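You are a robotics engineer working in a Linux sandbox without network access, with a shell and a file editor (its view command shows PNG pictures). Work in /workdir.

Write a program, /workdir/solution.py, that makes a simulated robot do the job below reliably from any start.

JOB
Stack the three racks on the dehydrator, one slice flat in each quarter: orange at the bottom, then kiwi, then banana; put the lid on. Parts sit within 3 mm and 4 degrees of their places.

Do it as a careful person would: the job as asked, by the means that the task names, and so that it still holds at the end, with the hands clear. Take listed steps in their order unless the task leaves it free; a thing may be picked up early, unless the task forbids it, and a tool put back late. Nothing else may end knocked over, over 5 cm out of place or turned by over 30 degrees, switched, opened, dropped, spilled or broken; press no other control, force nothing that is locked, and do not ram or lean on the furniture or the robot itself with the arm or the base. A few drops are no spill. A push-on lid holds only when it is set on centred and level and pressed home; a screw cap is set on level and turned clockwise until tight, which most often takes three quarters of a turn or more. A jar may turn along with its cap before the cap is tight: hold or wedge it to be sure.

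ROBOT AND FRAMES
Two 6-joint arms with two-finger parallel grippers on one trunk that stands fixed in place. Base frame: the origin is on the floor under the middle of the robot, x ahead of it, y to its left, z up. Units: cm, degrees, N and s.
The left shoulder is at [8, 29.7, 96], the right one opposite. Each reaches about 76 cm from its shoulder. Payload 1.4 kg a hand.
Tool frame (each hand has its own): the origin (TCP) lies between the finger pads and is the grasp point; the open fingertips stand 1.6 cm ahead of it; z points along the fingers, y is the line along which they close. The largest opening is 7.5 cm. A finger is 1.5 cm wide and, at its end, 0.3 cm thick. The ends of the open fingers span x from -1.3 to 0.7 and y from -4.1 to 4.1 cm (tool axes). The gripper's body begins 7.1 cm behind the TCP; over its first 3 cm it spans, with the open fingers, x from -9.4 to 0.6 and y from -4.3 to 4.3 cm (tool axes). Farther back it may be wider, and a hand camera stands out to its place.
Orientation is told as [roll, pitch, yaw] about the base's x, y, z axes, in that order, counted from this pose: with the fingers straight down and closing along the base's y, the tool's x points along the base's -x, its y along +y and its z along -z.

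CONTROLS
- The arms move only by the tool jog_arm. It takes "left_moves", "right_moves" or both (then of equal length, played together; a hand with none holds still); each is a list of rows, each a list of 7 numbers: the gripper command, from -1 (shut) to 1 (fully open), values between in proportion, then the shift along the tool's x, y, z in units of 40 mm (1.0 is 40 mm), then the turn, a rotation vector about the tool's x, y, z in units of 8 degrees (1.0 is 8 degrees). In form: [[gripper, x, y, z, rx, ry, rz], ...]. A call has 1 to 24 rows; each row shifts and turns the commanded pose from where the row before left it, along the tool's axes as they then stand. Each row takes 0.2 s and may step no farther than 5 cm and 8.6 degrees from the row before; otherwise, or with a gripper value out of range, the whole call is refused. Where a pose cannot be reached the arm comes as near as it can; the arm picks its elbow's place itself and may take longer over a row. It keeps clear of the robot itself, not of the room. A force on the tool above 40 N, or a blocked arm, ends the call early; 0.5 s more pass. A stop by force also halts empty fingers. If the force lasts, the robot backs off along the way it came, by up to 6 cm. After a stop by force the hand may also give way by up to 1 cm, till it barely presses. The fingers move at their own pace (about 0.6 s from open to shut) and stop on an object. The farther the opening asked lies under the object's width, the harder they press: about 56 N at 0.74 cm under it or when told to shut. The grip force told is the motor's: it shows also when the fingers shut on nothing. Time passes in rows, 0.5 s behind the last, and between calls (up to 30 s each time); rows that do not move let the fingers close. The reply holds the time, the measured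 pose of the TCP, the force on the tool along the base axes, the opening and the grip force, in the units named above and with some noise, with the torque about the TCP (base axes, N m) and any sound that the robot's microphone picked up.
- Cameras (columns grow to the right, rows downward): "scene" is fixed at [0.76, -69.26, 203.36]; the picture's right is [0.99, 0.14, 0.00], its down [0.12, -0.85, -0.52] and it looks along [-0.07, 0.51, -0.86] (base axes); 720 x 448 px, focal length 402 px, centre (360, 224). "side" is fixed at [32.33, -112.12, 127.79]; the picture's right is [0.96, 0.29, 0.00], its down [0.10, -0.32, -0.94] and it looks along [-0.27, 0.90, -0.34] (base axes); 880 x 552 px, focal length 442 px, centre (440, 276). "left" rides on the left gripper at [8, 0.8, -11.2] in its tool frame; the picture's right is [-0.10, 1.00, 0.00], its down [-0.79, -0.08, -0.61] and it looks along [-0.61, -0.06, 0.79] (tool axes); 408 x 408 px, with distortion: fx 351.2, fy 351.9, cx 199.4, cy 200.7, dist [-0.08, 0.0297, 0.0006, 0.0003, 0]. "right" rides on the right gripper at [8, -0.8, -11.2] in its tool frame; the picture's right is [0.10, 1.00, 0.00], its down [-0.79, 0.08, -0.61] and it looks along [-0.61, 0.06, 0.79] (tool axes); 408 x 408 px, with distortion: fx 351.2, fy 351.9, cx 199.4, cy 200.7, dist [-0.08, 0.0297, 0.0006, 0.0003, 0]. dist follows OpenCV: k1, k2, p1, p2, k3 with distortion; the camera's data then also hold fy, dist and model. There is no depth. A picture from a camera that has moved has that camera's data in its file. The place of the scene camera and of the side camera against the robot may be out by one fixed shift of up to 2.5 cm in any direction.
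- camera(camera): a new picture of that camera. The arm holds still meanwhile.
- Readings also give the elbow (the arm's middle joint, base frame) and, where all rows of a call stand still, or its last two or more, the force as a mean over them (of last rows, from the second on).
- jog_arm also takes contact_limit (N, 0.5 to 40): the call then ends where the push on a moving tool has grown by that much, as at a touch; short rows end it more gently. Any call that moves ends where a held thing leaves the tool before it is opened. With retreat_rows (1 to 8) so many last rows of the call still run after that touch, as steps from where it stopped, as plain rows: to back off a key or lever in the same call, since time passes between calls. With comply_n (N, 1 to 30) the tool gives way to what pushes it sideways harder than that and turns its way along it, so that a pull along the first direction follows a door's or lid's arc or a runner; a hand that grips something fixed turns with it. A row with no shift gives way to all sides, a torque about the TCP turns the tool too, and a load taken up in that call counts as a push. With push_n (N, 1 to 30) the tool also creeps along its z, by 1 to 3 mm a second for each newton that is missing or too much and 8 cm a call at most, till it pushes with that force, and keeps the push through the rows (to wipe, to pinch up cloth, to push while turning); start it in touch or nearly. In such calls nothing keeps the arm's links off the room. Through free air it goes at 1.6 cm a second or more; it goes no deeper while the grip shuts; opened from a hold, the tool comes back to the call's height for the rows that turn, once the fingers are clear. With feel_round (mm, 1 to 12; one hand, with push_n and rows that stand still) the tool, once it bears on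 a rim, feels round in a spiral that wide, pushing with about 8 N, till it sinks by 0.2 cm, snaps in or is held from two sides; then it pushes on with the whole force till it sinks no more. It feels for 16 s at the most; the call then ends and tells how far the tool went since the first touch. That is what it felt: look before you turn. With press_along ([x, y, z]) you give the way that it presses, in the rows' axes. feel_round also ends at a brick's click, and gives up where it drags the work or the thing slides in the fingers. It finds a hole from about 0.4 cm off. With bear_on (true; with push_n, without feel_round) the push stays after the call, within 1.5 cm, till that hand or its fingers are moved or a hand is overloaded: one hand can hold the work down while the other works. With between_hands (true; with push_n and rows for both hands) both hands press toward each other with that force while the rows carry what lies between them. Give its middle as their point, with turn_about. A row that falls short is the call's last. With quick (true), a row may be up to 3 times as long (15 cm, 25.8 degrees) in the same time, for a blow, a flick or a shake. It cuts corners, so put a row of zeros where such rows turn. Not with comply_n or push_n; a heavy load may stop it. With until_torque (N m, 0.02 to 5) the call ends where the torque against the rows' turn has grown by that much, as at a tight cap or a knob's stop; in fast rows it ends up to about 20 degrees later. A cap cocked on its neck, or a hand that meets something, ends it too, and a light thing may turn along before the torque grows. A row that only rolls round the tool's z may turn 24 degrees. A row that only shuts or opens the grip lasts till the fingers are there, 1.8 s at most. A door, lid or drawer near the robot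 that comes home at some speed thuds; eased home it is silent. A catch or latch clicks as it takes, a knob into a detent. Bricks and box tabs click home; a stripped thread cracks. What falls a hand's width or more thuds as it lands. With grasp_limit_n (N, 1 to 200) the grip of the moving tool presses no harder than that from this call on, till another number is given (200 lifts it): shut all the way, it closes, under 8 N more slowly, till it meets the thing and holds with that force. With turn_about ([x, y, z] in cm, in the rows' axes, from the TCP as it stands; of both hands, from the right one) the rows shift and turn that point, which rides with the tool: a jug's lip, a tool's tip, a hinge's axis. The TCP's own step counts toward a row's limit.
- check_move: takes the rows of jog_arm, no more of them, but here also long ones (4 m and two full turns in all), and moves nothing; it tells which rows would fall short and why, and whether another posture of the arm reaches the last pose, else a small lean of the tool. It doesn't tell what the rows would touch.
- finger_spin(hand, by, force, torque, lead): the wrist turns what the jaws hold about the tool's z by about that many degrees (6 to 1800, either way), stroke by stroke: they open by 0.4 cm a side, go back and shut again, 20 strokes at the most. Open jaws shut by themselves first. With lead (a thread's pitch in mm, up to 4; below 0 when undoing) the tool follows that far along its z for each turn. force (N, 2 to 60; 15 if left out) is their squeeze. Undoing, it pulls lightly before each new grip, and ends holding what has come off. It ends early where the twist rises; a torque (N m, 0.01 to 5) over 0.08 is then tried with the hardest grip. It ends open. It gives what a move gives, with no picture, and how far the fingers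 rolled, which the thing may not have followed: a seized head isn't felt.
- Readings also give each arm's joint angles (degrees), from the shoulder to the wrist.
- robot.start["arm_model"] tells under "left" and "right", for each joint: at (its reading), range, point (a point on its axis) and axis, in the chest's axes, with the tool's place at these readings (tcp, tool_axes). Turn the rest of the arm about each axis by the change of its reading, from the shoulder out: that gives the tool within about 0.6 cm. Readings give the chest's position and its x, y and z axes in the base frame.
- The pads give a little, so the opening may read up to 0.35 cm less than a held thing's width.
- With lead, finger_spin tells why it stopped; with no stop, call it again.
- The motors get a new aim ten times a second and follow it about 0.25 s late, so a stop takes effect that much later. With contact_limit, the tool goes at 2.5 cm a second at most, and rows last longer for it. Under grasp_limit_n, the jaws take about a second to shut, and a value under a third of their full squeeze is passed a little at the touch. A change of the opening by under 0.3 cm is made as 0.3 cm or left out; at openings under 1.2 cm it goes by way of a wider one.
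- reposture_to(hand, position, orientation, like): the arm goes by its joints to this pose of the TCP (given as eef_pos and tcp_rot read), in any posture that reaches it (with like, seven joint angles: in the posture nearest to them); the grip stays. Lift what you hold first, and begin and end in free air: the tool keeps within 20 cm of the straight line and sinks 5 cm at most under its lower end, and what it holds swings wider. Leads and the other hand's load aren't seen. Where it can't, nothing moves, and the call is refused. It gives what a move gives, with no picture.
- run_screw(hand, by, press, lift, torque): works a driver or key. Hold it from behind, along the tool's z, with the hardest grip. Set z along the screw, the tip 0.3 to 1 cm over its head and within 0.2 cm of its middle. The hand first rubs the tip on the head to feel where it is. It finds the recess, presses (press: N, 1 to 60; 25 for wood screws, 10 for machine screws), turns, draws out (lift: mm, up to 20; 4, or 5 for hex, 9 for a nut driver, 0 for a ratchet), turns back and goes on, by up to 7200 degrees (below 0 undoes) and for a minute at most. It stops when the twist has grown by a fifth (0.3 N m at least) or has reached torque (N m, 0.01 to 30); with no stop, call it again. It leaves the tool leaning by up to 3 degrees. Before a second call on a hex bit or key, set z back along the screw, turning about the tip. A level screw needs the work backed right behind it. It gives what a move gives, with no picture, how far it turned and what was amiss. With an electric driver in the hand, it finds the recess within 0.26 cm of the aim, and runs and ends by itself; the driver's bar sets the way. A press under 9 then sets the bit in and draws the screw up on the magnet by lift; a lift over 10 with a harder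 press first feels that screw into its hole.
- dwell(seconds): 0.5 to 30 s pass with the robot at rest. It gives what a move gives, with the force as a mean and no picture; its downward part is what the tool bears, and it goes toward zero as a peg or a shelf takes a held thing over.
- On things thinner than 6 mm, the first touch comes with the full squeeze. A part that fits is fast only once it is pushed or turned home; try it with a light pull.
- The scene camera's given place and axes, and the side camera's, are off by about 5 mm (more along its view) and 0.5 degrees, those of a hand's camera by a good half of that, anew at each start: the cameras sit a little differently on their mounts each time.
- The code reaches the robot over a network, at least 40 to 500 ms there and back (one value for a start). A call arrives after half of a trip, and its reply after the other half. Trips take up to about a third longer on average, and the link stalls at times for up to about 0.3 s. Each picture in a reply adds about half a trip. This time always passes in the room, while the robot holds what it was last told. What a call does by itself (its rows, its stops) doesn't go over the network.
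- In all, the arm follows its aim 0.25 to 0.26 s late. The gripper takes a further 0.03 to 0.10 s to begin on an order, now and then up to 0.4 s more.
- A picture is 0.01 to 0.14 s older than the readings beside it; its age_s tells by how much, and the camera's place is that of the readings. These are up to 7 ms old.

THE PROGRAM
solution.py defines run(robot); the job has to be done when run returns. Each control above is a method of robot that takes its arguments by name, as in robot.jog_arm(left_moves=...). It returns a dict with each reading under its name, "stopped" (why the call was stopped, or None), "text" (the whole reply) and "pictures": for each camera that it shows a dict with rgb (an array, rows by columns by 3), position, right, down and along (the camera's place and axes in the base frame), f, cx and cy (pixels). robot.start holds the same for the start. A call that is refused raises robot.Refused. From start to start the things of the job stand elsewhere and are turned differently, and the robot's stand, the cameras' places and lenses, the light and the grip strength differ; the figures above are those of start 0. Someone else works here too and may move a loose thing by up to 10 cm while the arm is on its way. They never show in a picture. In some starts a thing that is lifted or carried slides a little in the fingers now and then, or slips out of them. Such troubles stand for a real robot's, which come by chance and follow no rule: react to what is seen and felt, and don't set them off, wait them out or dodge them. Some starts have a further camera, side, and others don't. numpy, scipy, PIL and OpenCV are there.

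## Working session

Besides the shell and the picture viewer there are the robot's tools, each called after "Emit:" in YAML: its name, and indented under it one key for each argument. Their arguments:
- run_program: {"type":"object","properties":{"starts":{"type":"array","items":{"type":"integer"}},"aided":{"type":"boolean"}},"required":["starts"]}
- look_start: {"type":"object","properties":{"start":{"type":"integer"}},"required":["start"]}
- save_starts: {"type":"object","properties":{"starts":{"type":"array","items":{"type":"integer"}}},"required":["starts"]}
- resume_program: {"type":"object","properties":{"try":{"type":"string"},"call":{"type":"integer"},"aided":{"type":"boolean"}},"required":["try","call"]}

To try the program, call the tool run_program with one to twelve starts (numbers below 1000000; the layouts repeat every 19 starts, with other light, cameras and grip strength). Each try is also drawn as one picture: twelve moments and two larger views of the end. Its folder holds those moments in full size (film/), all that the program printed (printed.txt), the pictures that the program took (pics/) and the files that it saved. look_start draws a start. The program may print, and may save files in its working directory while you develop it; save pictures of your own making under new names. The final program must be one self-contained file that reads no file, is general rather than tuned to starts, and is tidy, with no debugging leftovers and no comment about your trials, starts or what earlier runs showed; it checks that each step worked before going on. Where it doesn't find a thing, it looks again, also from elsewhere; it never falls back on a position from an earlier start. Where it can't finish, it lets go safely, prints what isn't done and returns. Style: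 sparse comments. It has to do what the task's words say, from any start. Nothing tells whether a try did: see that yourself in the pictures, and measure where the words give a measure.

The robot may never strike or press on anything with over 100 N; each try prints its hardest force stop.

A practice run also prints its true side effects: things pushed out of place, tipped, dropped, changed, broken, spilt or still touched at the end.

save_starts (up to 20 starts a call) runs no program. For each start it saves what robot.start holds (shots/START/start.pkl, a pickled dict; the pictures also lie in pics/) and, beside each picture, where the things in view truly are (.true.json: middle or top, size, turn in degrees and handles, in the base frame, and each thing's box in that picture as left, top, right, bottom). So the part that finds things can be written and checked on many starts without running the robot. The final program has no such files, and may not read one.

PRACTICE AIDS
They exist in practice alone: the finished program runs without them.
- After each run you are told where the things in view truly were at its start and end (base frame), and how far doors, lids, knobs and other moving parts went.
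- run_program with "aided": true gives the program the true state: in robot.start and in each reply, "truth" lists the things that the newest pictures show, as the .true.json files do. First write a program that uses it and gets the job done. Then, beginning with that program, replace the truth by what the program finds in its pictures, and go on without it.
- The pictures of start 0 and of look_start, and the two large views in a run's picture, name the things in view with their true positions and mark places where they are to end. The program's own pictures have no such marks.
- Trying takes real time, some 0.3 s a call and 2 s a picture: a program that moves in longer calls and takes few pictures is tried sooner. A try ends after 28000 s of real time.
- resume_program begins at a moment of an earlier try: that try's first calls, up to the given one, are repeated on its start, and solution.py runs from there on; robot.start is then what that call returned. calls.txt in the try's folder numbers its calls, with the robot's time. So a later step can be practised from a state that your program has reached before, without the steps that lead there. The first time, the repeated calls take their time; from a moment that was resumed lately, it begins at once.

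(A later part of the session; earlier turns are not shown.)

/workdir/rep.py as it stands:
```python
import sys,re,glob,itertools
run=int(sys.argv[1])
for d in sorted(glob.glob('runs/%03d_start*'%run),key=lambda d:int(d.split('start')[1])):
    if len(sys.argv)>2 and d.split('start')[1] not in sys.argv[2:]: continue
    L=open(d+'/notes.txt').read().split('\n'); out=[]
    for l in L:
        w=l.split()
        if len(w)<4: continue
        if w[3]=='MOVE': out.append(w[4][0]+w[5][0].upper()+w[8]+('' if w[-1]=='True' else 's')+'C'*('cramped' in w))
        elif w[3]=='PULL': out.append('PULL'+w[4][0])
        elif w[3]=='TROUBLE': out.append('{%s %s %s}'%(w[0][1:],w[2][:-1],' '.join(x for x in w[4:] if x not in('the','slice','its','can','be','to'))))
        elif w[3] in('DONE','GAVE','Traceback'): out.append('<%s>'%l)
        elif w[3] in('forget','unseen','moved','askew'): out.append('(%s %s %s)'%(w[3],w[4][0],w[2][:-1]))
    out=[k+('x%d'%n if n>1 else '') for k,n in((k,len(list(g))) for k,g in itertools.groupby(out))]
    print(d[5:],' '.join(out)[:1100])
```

Emit:
run_program:
  starts: [88,69,56,107,126,22,98,86,90,74,57,58]
  aided: true

```text
start 88: the program ran to its end; ended at 1607 s after 984 calls; force stops 0; side effects: none; picture: runs/037_start88/film.png
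truly, at the start (base frame, cm): dehydrator base middle [56.8, 2.7, 78.2], turned -93.0 degrees; drying rack middle [55.1, 24.4, 76.0], turned -89.0 degrees; orange slice middle [57.9, -15.3, 75.0], turned 89.0 degrees; orange slice middle [57.8, -22.7, 75.0], turned 139.0 degrees; orange slice middle [57.6, -30.1, 75.0], turned -171.0 degrees; orange slice middle [57.5, -37.5, 75.0], turned -121.0 degrees; drying rack middle [77.0, 26.1, 76.0], turned -97.0 degrees; kiwi slice middle [50.9, -15.1, 75.0], turned 89.0 degrees; kiwi slice middle [50.8, -22.5, 75.0], turned 139.0 degrees; kiwi slice middle [50.6, -29.9, 75.0], turned -171.0 degrees; kiwi slice middle [50.5, -37.3, 75.0], turned -121.0 degrees; drying rack middle [56.1, 48.6, 76.0], turned 91.0 degrees; banana slice middle [42.7, -17.5, 75.1], turned -107.0 degrees; banana slice middle [42.6, -23.7, 75.1], turned 151.0 degrees; banana slice middle [44.6, -29.8, 75.1], turned -171.0 degrees; banana slice middle [44.5, -37.2, 75.1], turned -121.0 degrees
truly, at the end (base frame, cm): dehydrator base middle [54.5, 0.5, 78.2], turned -97.0 degrees; drying rack middle [54.5, 0.4, 87.1], turned 173.0 degrees; orange slice middle [59.3, 4.3, 82.7], turned 94.0 degrees; orange slice middle [49.6, -3.3, 82.7], turned 92.0 degrees; orange slice middle [58.3, -4.4, 82.7], turned -120.0 degrees; orange slice middle [50.7, 5.3, 82.7], turned -57.0 degrees; drying rack middle [54.4, 0.5, 90.4], turned -97.0 degrees; kiwi slice middle [59.5, 4.2, 86.0], turned 59.0 degrees; kiwi slice middle [58.3, -4.5, 86.0], turned 112.0 degrees; kiwi slice middle [50.6, 5.3, 86.0], turned -166.0 degrees; kiwi slice middle [49.6, -3.4, 86.0], turned -128.0 degrees; drying rack middle [54.4, 0.4, 83.8], turned 83.0 degrees; banana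 slice middle [59.4, 4.2, 89.4], turned -64.0 degrees; banana slice middle [49.5, -3.3, 89.4], turned -179.0 degrees; banana slice middle [58.1, -4.3, 89.4], turned -168.0 degrees; banana slice middle [50.6, 5.2, 89.4], turned -102.0 degrees

start 69: the program ran to its end; ended at 1506 s after 720 calls; force stops 0; side effects: none; picture: runs/037_start69/film.png
truly, at the start (base frame, cm): dehydrator base middle [56.8, 2.7, 78.2], turned -93.0 degrees; drying rack middle [55.1, 24.4, 76.0], turned -89.0 degrees; orange slice middle [57.9, -15.3, 75.0], turned 89.0 degrees; orange slice middle [57.8, -22.7, 75.0], turned 139.0 degrees; orange slice middle [57.6, -30.1, 75.0], turned -171.0 degrees; orange slice middle [57.5, -37.5, 75.0], turned -121.0 degrees; drying rack middle [77.0, 26.1, 76.0], turned -97.0 degrees; kiwi slice middle [50.9, -15.1, 75.0], turned 89.0 degrees; kiwi slice middle [50.8, -22.5, 75.0], turned 139.0 degrees; kiwi slice middle [50.6, -29.9, 75.0], turned -171.0 degrees; kiwi slice middle [50.5, -37.3, 75.0], turned -121.0 degrees; drying rack middle [56.1, 48.6, 76.0], turned 91.0 degrees; banana slice middle [42.7, -17.5, 75.1], turned -107.0 degrees; banana slice middle [42.6, -23.7, 75.1], turned 151.0 degrees; banana slice middle [44.6, -29.8, 75.1], turned -171.0 degrees; banana slice middle [44.5, -37.2, 75.1], turned -121.0 degrees
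truly, at the end (base frame, cm): dehydrator base middle [54.7, 2.5, 78.2], turned -93.0 degrees; drying rack middle [54.7, 2.4, 83.8], turned -93.0 degrees; orange slice middle [59.2, 6.5, 82.7], turned 129.0 degrees; orange slice middle [58.8, -2.1, 82.7], turned -163.0 degrees; orange slice middle [50.2, -1.7, 82.7], turned 176.0 degrees; orange slice middle [50.6, 7.1, 82.7], turned -59.0 degrees; drying rack middle [54.7, 2.3, 90.4], turned -93.0 degrees; kiwi slice middle [59.5, 6.5, 86.0], turned 100.0 degrees; kiwi slice middle [50.0, -1.7, 86.0], turned 115.0 degrees; kiwi slice middle [58.9, -2.3, 86.0], turned -117.0 degrees; kiwi slice middle [50.6, 7.0, 86.0], turned -102.0 degrees; drying rack middle [54.7, 2.3, 87.1], turned -3.0 degrees; banana slice middle [59.3, 6.5, 89.4], turned -49.0 degrees; banana slice middle [43.5, -23.7, 75.1], turned 150.0 degrees; banana slice middle [50.3, 6.8, 89.4], turned -149.0 degrees; banana slice middle [50.0, -2.0, 89.4], turned -125.0 degrees
gave up no banana slice can be brought to its quarter

start 56: the program ran to its end; ended at 1123 s after 666 calls; force stops 0; side effects: none; picture: runs/037_start56/film.png
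truly, at the start (base frame, cm): dehydrator base middle [53.6, 16.9, 78.2], turned -93.0 degrees; drying rack middle [52.0, 42.2, 76.0], turned -86.0 degrees; orange slice middle [58.5, 1.6, 75.0], turned 87.0 degrees; orange slice middle [58.1, -5.7, 75.0], turned 137.0 degrees; orange slice middle [57.6, -13.1, 75.0], turned -173.0 degrees; orange slice middle [57.2, -20.5, 75.0], turned -123.0 degrees; drying rack middle [73.9, 40.2, 76.0], turned 175.0 degrees; kiwi slice middle [51.5, 2.1, 75.0], turned 87.0 degrees; kiwi slice middle [51.1, -5.3, 75.0], turned 137.0 degrees; kiwi slice middle [50.6, -12.7, 75.0], turned -173.0 degrees; kiwi slice middle [50.2, -20.1, 75.0], turned -123.0 degrees; drying rack middle [52.4, 64.5, 76.0], turned 176.0 degrees; banana slice middle [45.5, 2.4, 75.1], turned 87.0 degrees; banana slice middle [45.1, -5.0, 75.1], turned 137.0 degrees; banana slice middle [44.7, -12.4, 75.1], turned -173.0 degrees; banana slice middle [44.2, -19.7, 75.1], turned -123.0 degrees
truly, at the end (base frame, cm): dehydrator base middle [53.6, 16.9, 78.2], turned -93.0 degrees; drying rack middle [53.7, 17.0, 83.8], turned 177.0 degrees; orange slice middle [57.8, 12.4, 82.7], turned 42.0 degrees; orange slice middle [58.4, 21.1, 82.7], turned -141.0 degrees; orange slice middle [49.1, 12.8, 82.7], turned 136.0 degrees; orange slice middle [49.7, 21.6, 82.7], turned -120.0 degrees; drying rack middle [53.6, 16.9, 90.4], turned 176.0 degrees; kiwi slice middle [57.6, 12.4, 86.0], turned 58.0 degrees; kiwi slice middle [48.9, 12.9, 86.0], turned 158.0 degrees; kiwi slice middle [58.2, 21.1, 86.0], turned -106.0 degrees; kiwi slice middle [49.5, 21.6, 86.0], turned -74.0 degrees; drying rack middle [53.7, 16.9, 87.1], turned 86.0 degrees; banana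 slice middle [49.5, 21.7, 89.4], turned 128.0 degrees; banana slice middle [49.0, 12.8, 89.4], turned 153.0 degrees; banana slice middle [58.3, 21.1, 89.4], turned -128.0 degrees; banana slice middle [57.7, 12.4, 89.4], turned -93.0 degrees

start 107: the program ran to its end; ended at 1614 s after 886 calls; force stops 0; side effects: none; picture: runs/037_start107/film.png
truly, at the start (base frame, cm): dehydrator base middle [56.8, 2.7, 78.2], turned -93.0 degrees; drying rack middle [55.1, 24.4, 76.0], turned -89.0 degrees; orange slice middle [57.9, -15.3, 75.0], turned 89.0 degrees; orange slice middle [57.8, -22.7, 75.0], turned 139.0 degrees; orange slice middle [57.6, -30.1, 75.0], turned -171.0 degrees; orange slice middle [57.5, -37.5, 75.0], turned -121.0 degrees; drying rack middle [77.0, 26.1, 76.0], turned -97.0 degrees; kiwi slice middle [50.9, -15.1, 75.0], turned 89.0 degrees; kiwi slice middle [50.8, -22.5, 75.0], turned 139.0 degrees; kiwi slice middle [50.6, -29.9, 75.0], turned -171.0 degrees; kiwi slice middle [50.5, -37.3, 75.0], turned -121.0 degrees; drying rack middle [56.1, 48.6, 76.0], turned 91.0 degrees; banana slice middle [42.7, -17.5, 75.1], turned -107.0 degrees; banana slice middle [42.6, -23.7, 75.1], turned 151.0 degrees; banana slice middle [44.6, -29.8, 75.1], turned -171.0 degrees; banana slice middle [44.5, -37.2, 75.1], turned -121.0 degrees
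truly, at the end (base frame, cm): dehydrator base middle [54.7, 2.6, 78.2], turned -93.0 degrees; drying rack middle [54.6, 2.5, 83.8], turned -93.0 degrees; orange slice middle [59.1, 6.7, 82.7], turned 144.0 degrees; orange slice middle [50.5, 7.2, 82.7], turned 116.0 degrees; orange slice middle [58.7, -2.1, 82.7], turned -114.0 degrees; orange slice middle [49.9, -1.5, 82.7], turned -104.0 degrees; drying rack middle [54.7, 2.5, 90.4], turned -93.0 degrees; kiwi slice middle [59.3, 6.6, 86.0], turned 95.0 degrees; kiwi slice middle [50.0, -1.7, 86.0], turned 116.0 degrees; kiwi slice middle [50.6, 7.1, 86.0], turned -71.0 degrees; kiwi slice middle [58.7, -2.1, 86.0], turned -22.0 degrees; drying rack middle [54.6, 2.5, 87.1], turned -3.0 degrees; banana slice middle [50.4, 7.2, 89.4], turned -87.0 degrees; banana slice middle [58.8, -2.0, 89.4], turned 153.0 degrees; banana slice middle [59.2, 6.7, 89.4], turned -99.0 degrees; banana slice middle [50.1, -1.5, 89.4], turned -122.0 degrees

start 126: the program ran to its end; ended at 2120 s after 1058 calls; force stops 0; side effects: dry kiwi1 on the floor; picture: runs/037_start126/film.png
truly, at the start (base frame, cm): dehydrator base middle [56.8, 2.7, 78.2], turned -93.0 degrees; drying rack middle [55.1, 24.4, 76.0], turned -89.0 degrees; orange slice middle [57.9, -15.3, 75.0], turned 89.0 degrees; orange slice middle [57.8, -22.7, 75.0], turned 139.0 degrees; orange slice middle [57.6, -30.1, 75.0], turned -171.0 degrees; orange slice middle [57.5, -37.5, 75.0], turned -121.0 degrees; drying rack middle [77.0, 26.1, 76.0], turned -97.0 degrees; kiwi slice middle [50.9, -15.1, 75.0], turned 89.0 degrees; kiwi slice middle [50.8, -22.5, 75.0], turned 139.0 degrees; kiwi slice middle [50.6, -29.9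, 75.0], turned -171.0 degrees; kiwi slice middle [50.5, -37.3, 75.0], turned -121.0 degrees; drying rack middle [56.1, 48.6, 76.0], turned 91.0 degrees; banana slice middle [42.7, -17.5, 75.1], turned -107.0 degrees; banana slice middle [42.6, -23.7, 75.1], turned 151.0 degrees; banana slice middle [44.6, -29.8, 75.1], turned -171.0 degrees; banana slice middle [44.5, -37.2, 75.1], turned -121.0 degrees
truly, at the end (base frame, cm): 
gave up no kiwi was found

start 22: the program ran to its end; ended at 1434 s after 815 calls; force stops 0; side effects: none; picture: runs/037_start22/film.png
truly, at the start (base frame, cm): dehydrator base middle [55.7, 9.7, 78.2], turned 179.0 degrees; drying rack middle [48.6, 34.1, 76.0], turned -99.0 degrees; orange slice middle [56.1, -8.2, 75.0], turned 90.0 degrees; orange slice middle [56.1, -15.6, 75.0], turned 140.0 degrees; orange slice middle [56.1, -23.0, 75.0], turned -170.0 degrees; orange slice middle [56.1, -30.4, 75.0], turned -120.0 degrees; drying rack middle [72.0, 34.9, 76.0], turned 167.0 degrees; kiwi slice middle [49.1, -8.2, 75.0], turned 90.0 degrees; kiwi slice middle [49.1, -15.6, 75.0], turned 140.0 degrees; kiwi slice middle [49.1, -23.0, 75.0], turned -170.0 degrees; kiwi slice middle [49.1, -30.4, 75.0], turned -120.0 degrees; drying rack middle [53.5, 60.7, 76.0], turned 144.0 degrees; banana slice middle [43.1, -8.2, 75.1], turned 90.0 degrees; banana slice middle [43.1, -15.6, 75.1], turned 140.0 degrees; banana slice middle [43.1, -23.0, 75.1], turned -170.0 degrees; banana slice middle [41.0, -31.9, 75.1], turned 151.0 degrees
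truly, at the end (base frame, cm): dehydrator base middle [55.7, 9.7, 78.2], turned 179.0 degrees; drying rack middle [55.7, 9.6, 87.1], turned 179.0 degrees; orange slice middle [60.0, 5.3, 82.7], turned 42.0 degrees; orange slice middle [51.2, 5.3, 82.7], turned 104.0 degrees; orange slice middle [51.3, 14.2, 82.7], turned -107.0 degrees; orange slice middle [60.3, 14.0, 82.7], turned 28.0 degrees; drying rack middle [55.7, 9.6, 90.4], turned 178.0 degrees; kiwi slice middle [51.5, 14.1, 86.0], turned 127.0 degrees; kiwi slice middle [59.8, 5.2, 86.0], turned 159.0 degrees; kiwi slice middle [51.1, 5.2, 86.0], turned -137.0 degrees; kiwi slice middle [60.3, 14.0, 86.0], turned -5.0 degrees; drying rack middle [55.8, 9.7, 83.8], turned 89.0 degrees; banana slice middle [51.5, 14.1, 89.4], turned 134.0 degrees; banana slice middle [60.3, 13.9, 89.4], turned -165.0 degrees; banana slice middle [59.8, 5.2, 89.4], turned -147.0 degrees; banana slice middle [51.2, 5.3, 89.4], turned -125.0 degrees

start 98: the program ran to its end; ended at 1343 s after 796 calls; force stops 0; side effects: none; picture: runs/037_start98/film.png
truly, at the start (base frame, cm): dehydrator base middle [55.7, 9.7, 78.2], turned 179.0 degrees; drying rack middle [48.6, 34.1, 76.0], turned -99.0 degrees; orange slice middle [56.1, -8.2, 75.0], turned 90.0 degrees; orange slice middle [56.1, -15.6, 75.0], turned 140.0 degrees; orange slice middle [56.1, -23.0, 75.0], turned -170.0 degrees; orange slice middle [56.1, -30.4, 75.0], turned -120.0 degrees; drying rack middle [72.0, 34.9, 76.0], turned 167.0 degrees; kiwi slice middle [49.1, -8.2, 75.0], turned 90.0 degrees; kiwi slice middle [49.1, -15.6, 75.0], turned 140.0 degrees; kiwi slice middle [49.1, -23.0, 75.0], turned -170.0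 degrees; kiwi slice middle [49.1, -30.4, 75.0], turned -120.0 degrees; drying rack middle [53.5, 60.7, 76.0], turned 144.0 degrees; banana slice middle [43.1, -8.2, 75.1], turned 90.0 degrees; banana slice middle [43.1, -15.6, 75.1], turned 140.0 degrees; banana slice middle [43.1, -23.0, 75.1], turned -170.0 degrees; banana slice middle [41.0, -31.9, 75.1], turned 151.0 degrees
truly, at the end (base frame, cm): dehydrator base middle [55.7, 9.7, 78.2], turned 179.0 degrees; drying rack middle [55.7, 9.6, 87.1], turned 179.0 degrees; orange slice middle [59.9, 5.3, 82.7], turned 28.0 degrees; orange slice middle [51.2, 5.4, 82.7], turned 115.0 degrees; orange slice middle [51.4, 14.1, 82.7], turned -116.0 degrees; orange slice middle [60.1, 13.9, 82.7], turned -71.0 degrees; drying rack middle [55.7, 9.6, 90.4], turned 179.0 degrees; kiwi slice middle [51.4, 14.1, 86.0], turned 129.0 degrees; kiwi slice middle [59.9, 5.1, 86.0], turned 165.0 degrees; kiwi slice middle [51.2, 5.5, 86.0], turned -137.0 degrees; kiwi slice middle [60.2, 13.8, 86.0], turned -65.0 degrees; drying rack middle [55.7, 9.7, 83.8], turned 89.0 degrees; banana slice middle [51.5, 14.1, 89.4], turned 138.0 degrees; banana slice middle [60.3, 13.9, 89.4], turned -166.0 degrees; banana slice middle [60.0, 5.2, 89.4], turned -149.0 degrees; banana slice middle [51.3, 5.4, 89.4], turned -111.0 degrees

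start 86: the program ran to its end; ended at 1216 s after 672 calls; force stops 0; side effects: none; picture: runs/037_start86/film.png
truly, at the start (base frame, cm): dehydrator base middle [55.4, 7.8, 78.2], turned -81.0 degrees; drying rack middle [49.2, 34.2, 76.0], turned -96.0 degrees; orange slice middle [55.2, -9.3, 75.0], turned 87.0 degrees; orange slice middle [54.8, -16.6, 75.0], turned 137.0 degrees; orange slice middle [54.4, -24.0, 75.0], turned -173.0 degrees; orange slice middle [54.0, -31.4, 75.0], turned -123.0 degrees; drying rack middle [72.2, 32.1, 76.0], turned -88.0 degrees; kiwi slice middle [48.3, -8.9, 75.0], turned 87.0 degrees; kiwi slice middle [47.8, -16.2, 75.0], turned 137.0 degrees; kiwi slice middle [47.4, -23.6, 75.0], turned -173.0 degrees; kiwi slice middle [47.0, -31.0, 75.0], turned -123.0 degrees; drying rack middle [52.2, 58.2, 76.0], turned -134.0 degrees; banana slice middle [42.3, -8.5, 75.1], turned 87.0 degrees; banana slice middle [39.6, -17.8, 75.1], turned 58.0 degrees; banana slice middle [41.4, -23.3, 75.1], turned -173.0 degrees; banana slice middle [40.5, -28.5, 75.1], turned -97.0 degrees
truly, at the end (base frame, cm): dehydrator base middle [55.4, 7.8, 78.2], turned -81.0 degrees; drying rack middle [55.4, 7.8, 87.1], turned -171.0 degrees; orange slice middle [60.3, 4.2, 82.7], turned 37.0 degrees; orange slice middle [50.4, 11.4, 82.7], turned 157.0 degrees; orange slice middle [51.8, 2.8, 82.7], turned 156.0 degrees; orange slice middle [59.1, 12.9, 82.7], turned -36.0 degrees; drying rack middle [55.4, 7.8, 90.4], turned -81.0 degrees; kiwi slice middle [59.1, 12.7, 86.0], turned 121.0 degrees; kiwi slice middle [60.5, 4.1, 86.0], turned 165.0 degrees; kiwi slice middle [50.5, 11.5, 86.0], turned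 -165.0 degrees; kiwi slice middle [51.8, 2.9, 86.0], turned -165.0 degrees; drying rack middle [55.4, 7.7, 83.8], turned -171.0 degrees; banana slice middle [50.4, 11.4, 89.4], turned 142.0 degrees; banana slice middle [59.1, 12.8, 89.4], turned 81.0 degrees; banana slice middle [60.4, 4.1, 89.4], turned -159.0 degrees; banana slice middle [51.6, 2.7, 89.4], turned -78.0 degrees

start 90: the program ran to its end; ended at 1272 s after 661 calls; force stops 0; side effects: none; picture: runs/037_start90/film.png
truly, at the start (base frame, cm): dehydrator base middle [55.0, 11.9, 78.2], turned 1.0 degrees; drying rack middle [50.8, 35.0, 76.0], turned -98.0 degrees; orange slice middle [55.0, -5.7, 75.0], turned 81.0 degrees; orange slice middle [53.9, -13.0, 75.0], turned 131.0 degrees; orange slice middle [52.7, -20.3, 75.0], turned -179.0 degrees; orange slice middle [51.6, -27.6, 75.0], turned -129.0 degrees; drying rack middle [74.9, 34.9, 76.0], turned 81.0 degrees; kiwi slice middle [48.1, -4.6, 75.0], turned 81.0 degrees; kiwi slice middle [46.9, -11.9, 75.0], turned 131.0 degrees; kiwi slice middle [45.8, -19.2, 75.0], turned -179.0 degrees; kiwi slice middle [44.7, -26.6, 75.0], turned -129.0 degrees; drying rack middle [56.1, 54.7, 76.0], turned -99.0 degrees; banana slice middle [42.1, -3.7, 75.1], turned 81.0 degrees; banana slice middle [41.0, -11.0, 75.1], turned 131.0 degrees; banana slice middle [39.9, -18.3, 75.1], turned -179.0 degrees; banana slice middle [38.8, -25.7, 75.1], turned -129.0 degrees
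truly, at the end (base frame, cm): dehydrator base middle [55.0, 11.9, 78.2], turned 1.0 degrees; drying rack middle [55.0, 11.9, 87.1], turned -180.0 degrees; orange slice middle [59.5, 16.4, 82.7], turned 147.0 degrees; orange slice middle [59.4, 7.5, 82.7], turned 126.0 degrees; orange slice middle [50.8, 7.5, 82.7], turned 161.0 degrees; orange slice middle [50.6, 16.2, 82.7], turned -76.0 degrees; drying rack middle [55.1, 11.8, 90.4], turned 1.0 degrees; kiwi slice middle [50.6, 16.2, 86.0], turned 148.0 degrees; kiwi slice middle [59.2, 16.3, 86.0], turned -163.0 degrees; kiwi slice middle [59.4, 7.5, 86.0], turned -153.0 degrees; kiwi slice middle [50.7, 7.4, 86.0], turned 172.0 degrees; drying rack middle [55.1, 11.8, 83.8], turned -180.0 degrees; banana slice middle [50.7, 16.2, 89.4], turned 117.0 degrees; banana slice middle [50.6, 7.5, 89.4], turned 157.0 degrees; banana slice middle [59.4, 16.2, 89.4], turned -114.0 degrees; banana slice middle [59.4, 7.6, 89.4], turned -99.0 degrees

start 74: the program ran to its end; ended at 1134 s after 566 calls; force stops 0; side effects: none; picture: runs/037_start74/film.png
truly, at the start (base frame, cm): dehydrator base middle [53.8, 21.7, 78.2], turned -106.0 degrees; drying rack middle [53.9, 42.9, 76.0], turned -101.0 degrees; orange slice middle [57.9, 4.8, 75.0], turned 81.0 degrees; orange slice middle [56.7, -2.5, 75.0], turned 131.0 degrees; orange slice middle [55.5, -9.8, 75.0], turned -179.0 degrees; orange slice middle [54.4, -17.1, 75.0], turned -129.0 degrees; drying rack middle [77.8, 41.2, 76.0], turned -92.0 degrees; kiwi slice middle [51.0, 5.9, 75.0], turned 81.0 degrees; kiwi slice middle [49.8, -1.4, 75.0], turned 131.0 degrees; kiwi slice middle [48.6, -8.7, 75.0], turned -179.0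 degrees; kiwi slice middle [47.5, -16.0, 75.0], turned -129.0 degrees; drying rack middle [64.1, 73.0, 76.0], turned -47.0 degrees; banana slice middle [45.0, 6.9, 75.1], turned 81.0 degrees; banana slice middle [41.5, -1.5, 75.1], turned 93.0 degrees; banana slice middle [42.0, -9.5, 75.1], turned 158.0 degrees; banana slice middle [39.6, -16.5, 75.1], turned -108.0 degrees
truly, at the end (base frame, cm): dehydrator base middle [53.8, 21.7, 78.2], turned -106.0 degrees; drying rack middle [53.8, 21.6, 83.8], turned -106.0 degrees; orange slice middle [59.3, 24.6, 82.7], turned 123.0 degrees; orange slice middle [50.8, 27.1, 82.7], turned 174.0 degrees; orange slice middle [56.7, 16.4, 82.7], turned 159.0 degrees; orange slice middle [48.4, 18.7, 82.7], turned 166.0 degrees; drying rack middle [53.7, 21.7, 90.4], turned -107.0 degrees; kiwi slice middle [50.9, 27.1, 86.0], turned 104.0 degrees; kiwi slice middle [48.4, 18.5, 86.0], turned 143.0 degrees; kiwi slice middle [56.6, 16.3, 86.0], turned -166.0 degrees; kiwi slice middle [59.3, 24.6, 86.0], turned -61.0 degrees; drying rack middle [53.8, 21.6, 87.1], turned -107.0 degrees; banana slice middle [50.8, 27.1, 89.4], turned 109.0 degrees; banana slice middle [48.3, 18.7, 89.4], turned 85.0 degrees; banana slice middle [56.7, 16.2, 89.4], turned -179.0 degrees; banana slice middle [59.2, 24.6, 89.4], turned -74.0 degrees

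start 57: the program ran to its end; ended at 976 s after 563 calls; force stops 0; side effects: none; picture: runs/037_start57/film.png
truly, at the start (base frame, cm): dehydrator base middle [49.5, 28.6, 78.2], turned 95.0 degrees; drying rack middle [44.2, 48.3, 76.0], turned -81.0 degrees; orange slice middle [55.4, 11.0, 75.0], turned 97.0 degrees; orange slice middle [56.3, 3.7, 75.0], turned 147.0 degrees; orange slice middle [57.2, -3.7, 75.0], turned -163.0 degrees; orange slice middle [69.5, -11.7, 74.5], turned -106.0 degrees; drying rack middle [65.8, 59.0, 76.0], turned -84.0 degrees; kiwi slice middle [48.4, 10.2, 75.0], turned 97.0 degrees; kiwi slice middle [49.3, 2.8, 75.0], turned 147.0 degrees; kiwi slice middle [50.2, -4.5, 75.0], turned -163.0 degrees; kiwi slice middle [51.2, -11.9, 75.0], turned -113.0 degrees; drying rack middle [40.6, 77.7, 76.0], turned -77.0 degrees; banana slice middle [40.7, 6.4, 75.1], turned 14.0 degrees; banana slice middle [41.4, 0.5, 75.1], turned 44.0 degrees; banana slice middle [44.3, -5.3, 75.1], turned -163.0 degrees; banana slice middle [45.2, -12.6, 75.1], turned -113.0 degrees
truly, at the end (base frame, cm): dehydrator base middle [49.5, 28.6, 78.2], turned 95.0 degrees; drying rack middle [49.5, 28.6, 83.8], turned -175.0 degrees; orange slice middle [45.5, 23.9, 82.7], turned 151.0 degrees; orange slice middle [54.2, 24.7, 82.7], turned -174.0 degrees; orange slice middle [44.7, 32.6, 82.7], turned -35.0 degrees; drying rack middle [49.5, 28.8, 90.4], turned -85.0 degrees; kiwi slice middle [44.8, 32.6, 86.0], turned 90.0 degrees; kiwi slice middle [53.4, 33.4, 86.0], turned -134.0 degrees; kiwi slice middle [45.6, 23.9, 86.0], turned -129.0 degrees; kiwi slice middle [54.4, 24.6, 86.0], turned -104.0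 degrees; drying rack middle [49.6, 28.7, 87.1], turned -175.0 degrees; banana slice middle [45.5, 24.0, 89.4], turned -1.0 degrees; banana slice middle [44.7, 32.7, 89.4], turned 39.0 degrees; banana slice middle [54.1, 24.8, 89.4], turned -125.0 degrees; banana slice middle [53.5, 33.4, 89.4], turned -59.0 degrees; dehydrator lid middle [49.5, 28.7, 93.6], turned -85.0 degrees

start 58: the program ran to its end; ended at 1036 s after 546 calls; force stops 0; side effects: none; picture: runs/037_start58/film.png
truly, at the start (base frame, cm): dehydrator base middle [50.6, 27.7, 78.2], turned -89.0 degrees; drying rack middle [48.6, 51.5, 76.0], turned -94.0 degrees; orange slice middle [56.1, 9.2, 75.0], turned 87.0 degrees; orange slice middle [55.8, 1.8, 75.0], turned 137.0 degrees; orange slice middle [55.4, -5.6, 75.0], turned -173.0 degrees; orange slice middle [55.0, -13.0, 75.0], turned -123.0 degrees; drying rack middle [72.8, 58.5, 76.0], turned -177.0 degrees; kiwi slice middle [49.1, 9.6, 75.0], turned 87.0 degrees; kiwi slice middle [48.8, 2.2, 75.0], turned 137.0 degrees; kiwi slice middle [48.4, -5.2, 75.0], turned -173.0 degrees; kiwi slice middle [48.0, -12.6, 75.0], turned -123.0 degrees; drying rack middle [49.1, 74.2, 76.0], turned -15.0 degrees; banana slice middle [43.2, 9.9, 75.1], turned 87.0 degrees; banana slice middle [42.8, 2.5, 75.1], turned 137.0 degrees; banana slice middle [42.4, -4.9, 75.1], turned -173.0 degrees; banana slice middle [42.0, -12.3, 75.1], turned -123.0 degrees
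truly, at the end (base frame, cm): dehydrator base middle [50.6, 27.7, 78.2], turned -89.0 degrees; drying rack middle [50.7, 27.7, 83.8], turned -90.0 degrees; orange slice middle [46.2, 23.4, 82.7], turned 12.0 degrees; orange slice middle [46.1, 32.1, 82.7], turned -156.0 degrees; orange slice middle [55.0, 23.4, 82.7], turned -177.0 degrees; orange slice middle [55.0, 32.1, 82.7], turned -22.0 degrees; drying rack middle [50.7, 27.8, 90.4], turned -180.0 degrees; kiwi slice middle [46.2, 32.0, 86.0], turned 87.0 degrees; kiwi slice middle [55.0, 32.2, 86.0], turned -147.0 degrees; kiwi slice middle [55.0, 23.5, 86.0], turned -172.0 degrees; kiwi slice middle [46.3, 23.4, 86.0], turned -83.0 degrees; drying rack middle [50.6, 27.8, 87.1], turned -90.0 degrees; banana slice middle [55.1, 32.2, 89.4], turned 118.0 degrees; banana slice middle [46.3, 32.1, 89.4], turned -177.0 degrees; banana slice middle [46.3, 23.4, 89.4], turned -142.0 degrees; banana slice middle [55.1, 23.5, 89.4], turned -83.0 degrees
```

```bash
cd /workdir; python3 rep.py 037 69 126 | cut -c1-1500; python3 fin.py 037 | cut -c1-200
```

```text
037_start69 rL28 PULLb oR28 oR32 oR36 oL40 oR48s oL36 (unseen o p54) rL28 kR28 kR36x2 kR20s kL40 kL28 kL40 PULLr rL28 bR28 bL28 {573 p115 left hand met something} bR36 bR12s (forget b p121) {614 p122 hand cannot get at banana} bL40 {636 p125 banana slipped out} bR40s (unseen b p128) {660 p129 right hand met something} bR0s bL40 {703 p137 no banana brought quarter} {705 p138 no banana brought quarter} {707 p139 no banana brought quarter} {709 p140 no banana brought quarter} {711 p141 no banana brought quarter} {713 p142 no banana brought quarter} {715 p143 no banana brought quarter} {717 p144 no banana brought quarter} {719 p145 no banana brought quarter}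 <[719 1501 p145] GAVE UP no banana slice can be brought to its quarter>
037_start126 rL28 PULLb oR28 oR32 oR36 {170 p41 orange cannot put down as it is held} oR36 {190 p43 orange cannot put down as it is held} oR36 oR48s (unseen a p52) oL32 rL28 kR28 kR36x2 kR20s kL40 {438 p81 left hand fell short} (forget b p85) {567 p125 no kiwi was found} {637 p157 no kiwi was found} {707 p189 no kiwi was found} {777 p221 no kiwi was found} {847 p253 no kiwi was found} {917 p285 no kiwi was found} {987 p317 no kiwi was found} {1057 p349 no kiwi was found} <[1057 2106 p349] GAVE UP no kiwi was found>
22 R83.8(-1,-0,0d,t0) o1.2/0.6 o1.7/1.1 o2.0/1.1 o0.4/1.4 | R87.1(-0,1,0d,t0) k1.1/1.2 k2.1/2.1 k1.7/2.4 k1.7/1.4 | R90.4(-0,1,-1d,t0) b0.4/1.2 b1.0/1.8 b1.8/2.1 b0.8/1.1
56 R83.8(-1,1,0d,t0) o0.4/1.2 o1.1/2.0 o0.6/1.1 o1.4/2.6 | R87.1(-0,1,-1d,t0) k2.4/1.8 k1.4/1.7 k2.2/0.6 k1.4/1.1 | R90.4(0,0,-1d,t0) b1.3/2.0 b0.8/0.4 b1.4/1.1 b1.8/1.1
57 R83.8(0,0,0d,t0) o0.5/0.5 o0.5/0.5 o0.9/0.9 o0.6/0.6 | R87.1(1,-1,0d,t0) k1.0/0.5 k1.9/1.0 k0.6/0.9 k1.3/1.6 | R90.4(2,-0,0d,t0) b0.6/1.5 b1.0/1.3 b1.5/2.3 b1.5/0.6
58 R83.8(0,1,-1d,t0) o1.4/1.8 o2.2/1.1 o1.1/0.6 o0.8/1.1 | R87.1(-1,0,-1d,t0) k1.8/0.6 k0.3/1.1 k0.8/1.2 k0.8/1.6 | R90.4(-1,1,-1d,t0) b0.3/2.0 b0.8/1.8 b0.3/1.6 b0.8/1.1
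69 R83.8(1,0,0d,t0) o1.1/1.8 o1.1/0.4 o1.1/1.2 o1.1/0.4 | R87.1(2,0,0d,t0) k2.0/2.4 k1.7/1.1 k0.6/2.0 k1.1/1.1 | R90.4(2,0,0d,t0) b0.6/1.4 b2.8/4.0 b1.8/3.7
74 R83.8(1,0,0d,t0) o0.8/1.3 o0.8/0.2 o2.4/1.6 o1.0/0.2 | R87.1(1,0,-1d,t0) k0.3/1.0 k2.0/2.0 k2.0/2.0 k1.0/1.3 | R90.4(0,-1,-1d,t0) b0.7/0.2 b1.2/0.8 b1.0/1.3 b0.3/1.0
86 R83.8(1,-0,0d,t0) o1.8/1.2 o0.6/0.4 o1.2/0.4 o2.0/1.1 | R87.1(0,0,0d,t0) k1.3/1.3 k1.1/1.1 k1.3/1.3 k1.2/1.2 | R90.4(0,0,0d,t0) b0.4/0.4 b0.6/0.6 b0.6/0.6 b1.8/1.8
88 R83.8(1,-1,0d,t0) o0.9/0.8 o1.4/0.2 o1.2/0.2 o1.2/0.8 | R87.1(1,0,0d,t0) k1.2/1.6 k0.2/1.2 k0.9/1.2 k0.2/0.9 | R90.4(0,-1,0d,t0) b1.6/1.2 b0.2/1.2 b1.4/2.3 b1.8/2.0
90 R83.8(1,-1,-1d,t0) o2.2/2.0 o1.1/1.1 o1.1/1.2 o1.2/0.6 | R87.1(0,0,-1d,t0) k0.8/0.6 k1.8/1.2 k0.3/1.1 k1.4/0.4 | R90.4(1,-1,0d,t0) b1.1/1.6 b2.5/1.1 b0.6/1.8 b1.9/0.6
98 R83.8(0,0,0d,t0) o1.2/1.2 o0.4/0.4 o0.6/0.6 o1.2/1.2 | R87.1(-0,1,0d,t0) k0.4/0.6 k1.1/1.8 k2.1/1.1 k1.1/2.1 | R90.4(-0,1,0d,t0) b1.1/1.2 b1.4/1.8 b0.6/0.4 b1.2/0.6
107 R83.8(1,-1,0d,t0) o1.2/2.1 o1.1/0.6 o0.4/1.7 o1.7/2.0 | R87.1(1,-1,0d,t0) k1.1/1.4 k0.6/1.8 k1.4/1.1 k0.4/1.7 | R90.4(1,0,0d,t0) b1.8/1.6 b1.1/0.4 b1.2/1.1 b1.4/0.4
126 R83.8(1,-1,0d,t0) o0.4/1.8 o1.1/2.4 o1.4/1.1 o1.1/0.6 | R87.1(2,0,0d,t0) k1.7/1.1 k1.8/1.7 k0.4/2.1
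```

```bash
cd /workdir && grep -v "haul\|pinch\|ck$" runs/037_start126/notes.txt | grep -n "TROUBLE\|SOUND\|STOP\|lost" | head -12 | cut -c1-200
```

```text
55:[170 305 p41] TROUBLE the orange cannot be put down as it is held
62:[190 342 p43] TROUBLE the orange cannot be put down as it is held
107:[316 564 p64] STOP stopped in row 1 (right hand): the held thing left the tool; the commanded pose is now the measured one
137:[404 718 p77] STOP stopped in row 1 (right hand): the held thing left the tool; the commanded pose is now the measured one
147:[438 775 p81] TROUBLE the left hand fell short
148:[443 784 p81] lost kiwi [ 21.35 -15.74  79.07]
149:[444 785 p81] SOUND heard: thud
151:[567 1001 p125] TROUBLE no kiwi was found
152:[637 1157 p157] TROUBLE no kiwi was found
153:[707 1315 p189] TROUBLE no kiwi was found
154:[777 1474 p221] TROUBLE no kiwi was found
155:[847 1634 p253] TROUBLE no kiwi was found
```

```bash
cd /workdir && grep -v "haul\|pinch\|ck$" runs/037_start126/notes.txt | sed -n '133,150p' | cut -c1-200; cat g3.py; python3 g3.py 037_start126 416 446 | cut -c1-220
```

```text
[396 698 p76] laid [-0.62 -0.09  0.25] true (array([ 4.23, -4.28]), 0, 0.4) 1
[396 698 p76] MOVE kiwi right 2.48 lean 20 [ 51.32 -15.81  74.76] to [ 48.67 -20.83  74.88]  False
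[398 708 p77] seen kiwi [ 0.   0.  -2.4  0.   0.1  0. ] err[ 12.  -5. -11.] t0
[402 715 p77] at grasp [ 1.2 -0.3 -0.5  0.1 -0.1 -0. ] lag [-0.2  0.6  0.3  0.2  0.   0.1] F [0.6, 0.1, 0.9]
[404 718 p77] STOP stopped in row 1 (right hand): the held thing left the tool; the commanded pose is now the measured one
[409 725 p78] load 1.00 35 [0.8 0.  1.1 0.1 1.  0. ] err[  6.  -6. -10.] t1 1.20
[409 725 p78] rack [ 1.   5.4 -0.   0.   0.   0.1]
[412 730 p78] at put [ 0.6 -0.4  1.5  0.4 -0.   0.1] F [-0.5, -0.8, -0.3] T[48.4, -20.0, 75.2] 43 t1
[415 733 p79] laid [-3.9   1.12 -0.  ] true (array([22.67, -4.62]), 0, -7.3) 0
[415 733 p79] MOVE kiwi left 3.49 lean 40 [ 48.99 -20.62  74.76] to [60.19  6.26 85.76]  True
[419 750 p80] seen kiwi [ 0.   0.   0.6 -0.1 -0.1  0. ] err[14. -3. -8.] t0
[426 760 p80] at grasp [-0.2 -1.  -1.   0.1  0.1 -0.2] lag [ 2.  -3.  -1.6  0.7  0.5 -0.1] F [0.0, -0.7, 1.2]
[432 767 p81] load 1.00 34 [-3.  -0.1  2.   0.2 -0.8  0. ] err[13.  1. -7.] t0 0.80
[432 767 p81] rack [0. 0. 0. 0. 0. 0.]
[438 775 p81] TROUBLE the left hand fell short
[443 784 p81] lost kiwi [ 21.35 -15.74  79.07]
[444 785 p81] SOUND heard: thud
[461 817 p85] forget banana [ 60.45 -12.96  74.96]
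import sys,pickle,numpy as np
L=pickle.load(open('runs/%s/log.pkl'%sys.argv[1],'rb'))
for i in range(int(sys.argv[2]),int(sys.argv[3])):
    n,k,r=L[i]
    if n!='jog_arm': print(i,n); continue
    h='left' if 'left_moves' in k else 'right'
    print(i,h[0],len(k[h+'_moves']),round((k[h+'_moves'][0][0]+1)*3.75,2),{a:b for a,b in k.items() if 'moves' not in a},'t',r['time'],r[h+'_eef_pos'],'gap',r[h+'_finger_gap'],r[h+'_grasp_force'],r[h+'_ft_force'],str(r['stopped'])[:110])
416 r 20 5.2 {'grasp_limit_n': 200} t 739.0 [22.74, -49.55, 98.95] gap 5.15 0.1 [1.2, 0.6, -0.7] None
417 l 24 5.7 {'grasp_limit_n': 200} t 744.5 [51.69, 23.27, 94.69] gap 5.7 0.0 [-1.9, 0.3, -1.1] None
418 l 24 5.7 {'grasp_limit_n': 200} t 749.9 [45.51, -16.55, 81.33] gap 5.7 0.1 [0.2, -0.4, 0.7] None
419 camera
420 l 5 5.7 {'contact_limit': 8} t 753.2 [48.29, -18.59, 78.12] gap 5.7 0.1 [-1.4, 2.2, 0.0] None
421 l 2 5.7 {'contact_limit': 8} t 754.3 [47.9, -18.24, 77.46] gap 5.7 0.1 [1.8, -2.3, -0.8] None
422 l 2 5.7 {'contact_limit': 8} t 755.4 [48.01, -18.34, 77.9] gap 5.7 0.0 [1.9, -3.0, -1.2] None
423 l 5 5.7 {'contact_limit': 8} t 757.0 [48.94, -19.33, 77.02] gap 5.7 0.0 [-1.6, 0.9, 0.0] None
424 l 2 5.7 {'contact_limit': 8} t 758.1 [48.94, -19.36, 76.61] gap 5.7 0.1 [-0.9, 0.7, 0.9] None
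425 l 2 5.7 {'contact_limit': 8} t 759.1 [48.87, -19.38, 76.49] gap 5.7 0.2 [1.3, 0.0, 2.1] None
426 l 2 5.7 {'contact_limit': 8} t 760.2 [48.87, -19.36, 76.5] gap 5.7 0.1 [0.0, -0.7, 1.2] None
427 l 2 4.57 {'grasp_limit_n': 200} t 761.5 [48.87, -19.39, 76.77] gap 4.6 0.2 [-0.8, 1.5, -0.2] None
428 l 1 4.39 {} t 762.9 [48.81, -19.43, 76.58] gap 4.32 1.1 [1.3, -0.9, 0.0] None
429 l 2 4.39 {} t 763.9 [48.77, -19.3, 78.19] gap 4.32 1.0 [-0.5, 1.4, 0.7] None
430 l 20 4.39 {} t 765.8 [48.03, -18.13, 86.51] gap 4.32 0.8 [0.0, 0.0, -0.6] None
431 l 16 4.39 {} t 766.9 [48.43, -17.91, 87.09] gap 4.32 0.8 [-0.1, 0.4, 1.2] None
432 camera
433 l 4 4.39 {'contact_limit': 8} t 768.7 [48.56, -17.75, 86.67] gap 4.32 1.0 [-0.1, -0.3, 0.5] None
434 l 3 4.39 {'contact_limit': 8} t 770.6 [48.3, -15.06, 86.46] gap 4.32 1.6 [2.9, -2.0, 0.2] None
435 l 2 4.39 {'contact_limit': 8} t 771.8 [48.41, -15.26, 86.88] gap 4.32 0.7 [2.6, -1.0, 0.7] None
436 l 2 4.39 {'contact_limit': 8} t 772.8 [48.4, -15.21, 86.79] gap 4.32 1.5 [0.7, -1.1, -0.8] None
437 l 2 4.39 {'contact_limit': 8} t 773.9 [48.4, -15.21, 86.79] gap 4.32 1.0 [0.9, -0.8, -0.5] None
438 l 2 4.39 {'contact_limit': 8} t 775.0 [48.39, -15.3, 87.03] gap 4.32 0.6 [-0.9, 1.3, 0.2] None
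439 l 1 4.39 {} t 775.8 [48.39, -15.3, 87.03] gap 4.32 1.2 [-2.6, 3.0, -0.3] None
440 l 8 4.39 {} t 778.1 [26.49, -20.22, 84.99] gap 4.32 1.0 [1.9, -3.0, -0.5] None
441 l 24 4.39 {'contact_limit': 8} t 782.6 [20.75, -15.29, 79.97] gap 4.32 0.7 [1.0, -1.6, -0.7] None
442 l 24 4.39 {'contact_limit': 8} t 783.4 [20.79, -15.29, 79.95] gap 4.32 0.5 [1.3, -0.8, -0.2] None
443 l 2 4.39 {'contact_limit': 8} t 784.3 [20.79, -15.29, 79.95] gap 4.32 0.8 [0.7, -1.3, -0.3] None
444 l 1 5.82 {} t 785.4 [21.45, -15.62, 80.12] gap 5.77 0.0 [3.3, 0.2, 1.2] None
445 l 4 5.82 {} t 786.6 [20.45, -13.11, 83.46] gap 5.8 0.1 [2.6, -1.7, -1.7] None
```

```bash
cd /workdir && grep -v "haul\|pinch\|ck$" runs/037_start69/notes.txt | awk -F'[][ ]' '$2>=530 && $2<=704' | cut -c1-170; cat src/kin.py | sed -n 75,158p
```

```text
[534 952 p111] load 0.95 36 [-4.4  0.2  2.7 -0.1  0.2 -0. ] err[ 14.   0. -11.] t1 0.70
[534 952 p111] rack [-0.6 -0.4 -0.9  0.   0.  -0.2]
[542 962 p112] load none err[ 13.  -3. -11.] t1 1.10
[542 962 p112] low 411 [1.97 2.26 1.72]
[549 969 p113] load none err[ 14.  -3. -11.] t1 0.90
[549 969 p113] low 415 [1.08 1.49 4.44]
[555 976 p113] at put [ 2.6 -0.   2.6  0.3  0.2  0. ] F [-0.2, 0.4, -0.5] T[50.1, -1.8, 90.0] 55 t1
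[558 979 p114] laid [-0.04 -1.39  0.25] true (array([ 4.54, -4.47]), 0, 0.4) 1
[558 979 p114] MOVE banana left 4.21 lean 28 [ 43.85 -17.61  75.  ] to [51.8   6.79 89.3 ]  True
[563 1000 p115] seen banana [ 0.   0.   2.5 -0.2 -0.1 -0. ] err[13.  0. -6.] t0
[573 1014 p115] TROUBLE the left hand met something
[574 1015 p115] MOVE banana right 3.08 lean 36 [ 43.84 -29.75  75.  ] to [51.8   6.79 89.3 ]  True
[578 1032 p116] seen banana [ 0.   0.   1.4 -0.3 -0.1  0. ] err[-10.  -4.  -7.] t0
[581 1038 p116] at grasp [ 0.7 -0.6  0.3 -0.1 -0.1 -0.1] lag [-2.1 -0.8  1.4 -0.2 -0.2 -0.1] F [-2.4, 0.6, 2.4]
[588 1050 p117] load none err[ 16.   0. -11.] t1 1.20
[588 1050 p117] rack [ 0.2 -0.6  0.9  0.   0.  -0.1]
[598 1062 p118] load none err[ 16.  -3. -12.] t1 1.10
[598 1062 p118] low 243 [1.39 3.51 5.61]
[601 1065 p119] load none err[ 18.  -3. -10.] t2 1.20
[601 1065 p119] low 213 [-2.07  0.06  1.69]
[607 1072 p119] at put [ 0.4  0.5  1.1 -0.1  0.   0. ] F [0.0, -0.4, -0.6] T[50.3, 6.8, 90.1] 31 t1
[610 1074 p120] laid [-1.94 -0.87  0.25] true (array([-4.26, -4.63]), 0, 0.4) 1
[610 1074 p120] MOVE banana right 3.45 lean 12 [ 43.99 -17.45  75.07] to [ 48.26 -15.89  75.  ]  False
[612 1097 p121] forget banana [ 41.55 -24.2   75.07]
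[614 1099 p122] seen banana [0.  0.  0.1 0.  0.1 0. ] err[-1. -9. -7.] t0
[614 1099 p122] TROUBLE the hand cannot get at the banana
[614 1099 p122] MOVE banana left 3.93 lean 40 [ 42.7  -18.35  75.07] to [60.54  6.37 89.37]  True
[620 1118 p124] seen banana [ 0.   0.   2.  -0.4 -0.2  0. ] err[ 9. -1. -5.] t0
[627 1129 p124] at grasp [ 3.2 -0.5 -0.1  0.3  0.5 -0.1] lag [12.1 -2.2  0.2 -0.2  2.4 -0.2] F [1.0, 1.4, 6.3]
[634 1135 p125] load none err[ 4.  8. -4.] t0 0.00
[636 1137 p125] TROUBLE the banana slipped out
[638 1139 p125] lost banana [ 42.97 -16.64  76.5 ]
[645 1157 p126] MOVE banana right 3.60 lean 40 [ 43.35 -18.61  75.07] to [ 47.5  -16.7   75.07]  False
[649 1176 p128] unseen banana
[651 1179 p129] seen banana [ 0.   0.  -1.2 -0.   0.1  0. ] err[ 5. -7. -9.] t0
[660 1192 p129] TROUBLE the right hand met something
[662 1193 p129] MOVE banana right 3.59 lean 0 [ 43.28 -18.53  75.07] to [ 47.59 -16.81  75.07]  False
[664 1209 p130] seen banana [ 0.   0.  -0.1 -0.   0.1  0. ] err[ 4. -7. -7.] t0
[666 1214 p130] at grasp [-0.2 -0.3  1.1 -0.3  0.1 -0.2] lag [0. 0. 0. 0. 0. 0.] F [-0.8, -0.7, 0.5]
[673 1221 p131] load 1.00 35 [-2.1  0.4  1.  -0.   2.5 -0. ] err[ 9. -5. -8.] t2 0.70
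[673 1221 p131] rack [0. 0. 0. 0. 0. 0.]
[677 1227 p131] at put [-0.4 -0.7  1.5  0.2 -0.2 -0.2] F [-1.0, 0.3, -0.4] T[46.8, -16.2, 75.4] 4 t2
[680 1230 p132] laid [0.63 0.36 0.  ] true (array([19.09, -6.91]), 0, -7.3) 0
[680 1230 p132] MOVE banana left 4.57 lean 40 [ 47.66 -16.77  75.07] to [60.54  6.37 89.37]  True
[684 1248 p133] seen banana [ 0.   0.   2.1 -0.5 -0.2 -0. ] err[10.  1. -5.] t0
[686 1253 p133] at grasp [ 1.   0.1 -0.2  0.1  0.1  0.2] lag [0. 0. 0. 0. 0. 0.] F [-1.9, 2.4, 0.1]
[692 1264 p134] load 0.67 26 [ 4.7 -0.1  0.5 -0.  -1.8 -0. ] err[14. -1. -8.] t0 1.20
[692 1264 p134] rack [-0.6  0.4  0.1  0.   0.  -0. ]
[696 1270 p135] load none err[12. -2. -7.] t0 1.80
[696 1270 p135] low 131 [-0.01  0.41  1.78]
[696 1270 p135] at put [ 0.9 -0.   1.6  0.3 -0.2  0.2] F [0.0, -0.3, 1.0] T[59.3, 6.5, 89.7] 41 t0
[699 1273 p136] laid [0.26 0.51 0.25] true (array([-4.43,  4.37]), 0, 0.4) 1
[703 1308 p137] TROUBLE no banana slice can be brought to its quarter
def tool_pose(position, yaw, lean):
    """Fingers leaning from straight down toward the heading `yaw`, closing level."""
    return pose(turn(yaw) @ rot([0, -math.radians(lean), 0]) @ FINGERS_DOWN, position)


def between(a, b, share):
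    spin = rotvec(a[:3, :3].T @ b[:3, :3])
    return pose(a[:3, :3] @ rot(spin * share), a[:3, 3] + share * (b[:3, 3] - a[:3, 3]))


def distance(a, b):
    """Centimetres and degrees between two poses."""
    angle = np.linalg.norm(rotvec(a[:3, :3].T @ b[:3, :3]))
    return float(np.linalg.norm(a[:3, 3] - b[:3, 3])), math.degrees(angle)


class Kinematics:
    """Closed-form model of one arm: a swivel, three parallel joints and a two-axis wrist."""

    JOINTS = [0, 1, 3, 4, 5, 6]

    def __init__(self, model, chest):
        def column(name):
            return np.array([model[name][j] for j in self.JOINTS], float)

        self.at, self.range = column("at"), column("range")
        self.points = apply(chest, column("point"))
        axes = column("axis") @ chest[:3, :3].T
        self.axes = axes / np.linalg.norm(axes, axis=1, keepdims=True)
        tool = Rotation.from_matrix(np.array(model["tool_axes"]).T).as_matrix()
        self.home = chest @ pose(tool, model["tcp"])
        self.foot = self.points[0]
        self.wrist = apply(inv(self.home), self._wrist_centre())
        self.shoulder_out = np.linalg.norm((self.points[1] - self.foot)[:2])
        self.upper, self.fore = np.linalg.norm(np.diff(self.points[1:4], axis=0), axis=1)
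        self.link = np.linalg.norm(self._wrist_centre() - self.points[3])
        self.signs = np.sign([self.axes[0][2], 1, 1, 1, 1, 1])
        self.zero = self._angles(self.home)[0]
        for j in range(1, 6):
            nudged = self._angles(self.forward(self.at + np.eye(6)[j]))[0]
            self.signs[j] = np.sign(wrap(nudged[j] - self.zero[j]))

    def _wrist_centre(self):
        return self.points[4] + self.axes[4] * ((self.points[5] - self.points[4]) @ self.axes[4])

    def frames(self, joints):
        out, frame = [], np.eye(4)
        for point, axis, angle in zip(self.points, self.axes, np.radians(joints - self.at)):
            spin = rot(axis * angle)
            frame = frame @ pose(spin, point - spin @ point)
            out.append(frame)
        return out

    def forward(self, joints):
        return self.frames(joints)[-1] @ self.home

    def _angles(self, tool):
        centre = apply(tool, self.wrist)
        swivel = heading(centre - self.foot)
        local = turn(-swivel) @ tool[:3, :3]
        along = local[:, 2]
        side = math.asin(np.clip(along[1], -1, 1))
        pitch = math.atan2(along[0], -along[2])
        radial = np.array([math.cos(pitch), 0, math.sin(pitch)])
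        roll = math.atan2(radial @ local[:, 1], -radial @ local[:, 0])
        out = np.linalg.norm((centre - self.foot)[:2]) - self.shoulder_out - self.link * math.sin(pitch)
        up = centre[2] - self.points[1][2] + self.link * math.cos(pitch)
        span = math.hypot(out, up)
        cosine = (span ** 2 - self.upper ** 2 - self.fore ** 2) / (2 * self.upper * self.fore)
        bend = math.acos(np.clip(cosine, -1, 1))
        lift = math.atan2(up, out) + math.atan2(self.fore * math.sin(bend), self.upper + self.fore * math.cos(bend))
        angles = [swivel, *np.degrees([lift, bend, pitch - lift + bend, side, roll])]
        return np.array(angles), self.upper + self.fore - span

    def inverse(self, tool):
        """Joint readings for a pose, and the centimetres of reach left over."""
        angles, slack = self._angles(tool)
        return self.at + self.signs * wrap(angles - self.zero), slack

    def margin(self, tool):
        """How far a pose lies inside the workspace, in centimetres or fifths of degrees."""
        joints, slack = self.inverse(tool)
        room = np.minimum(joints - self.range[:, 0], self.range[:, 1] - joints).min()
        return min(slack, room / 5)
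```

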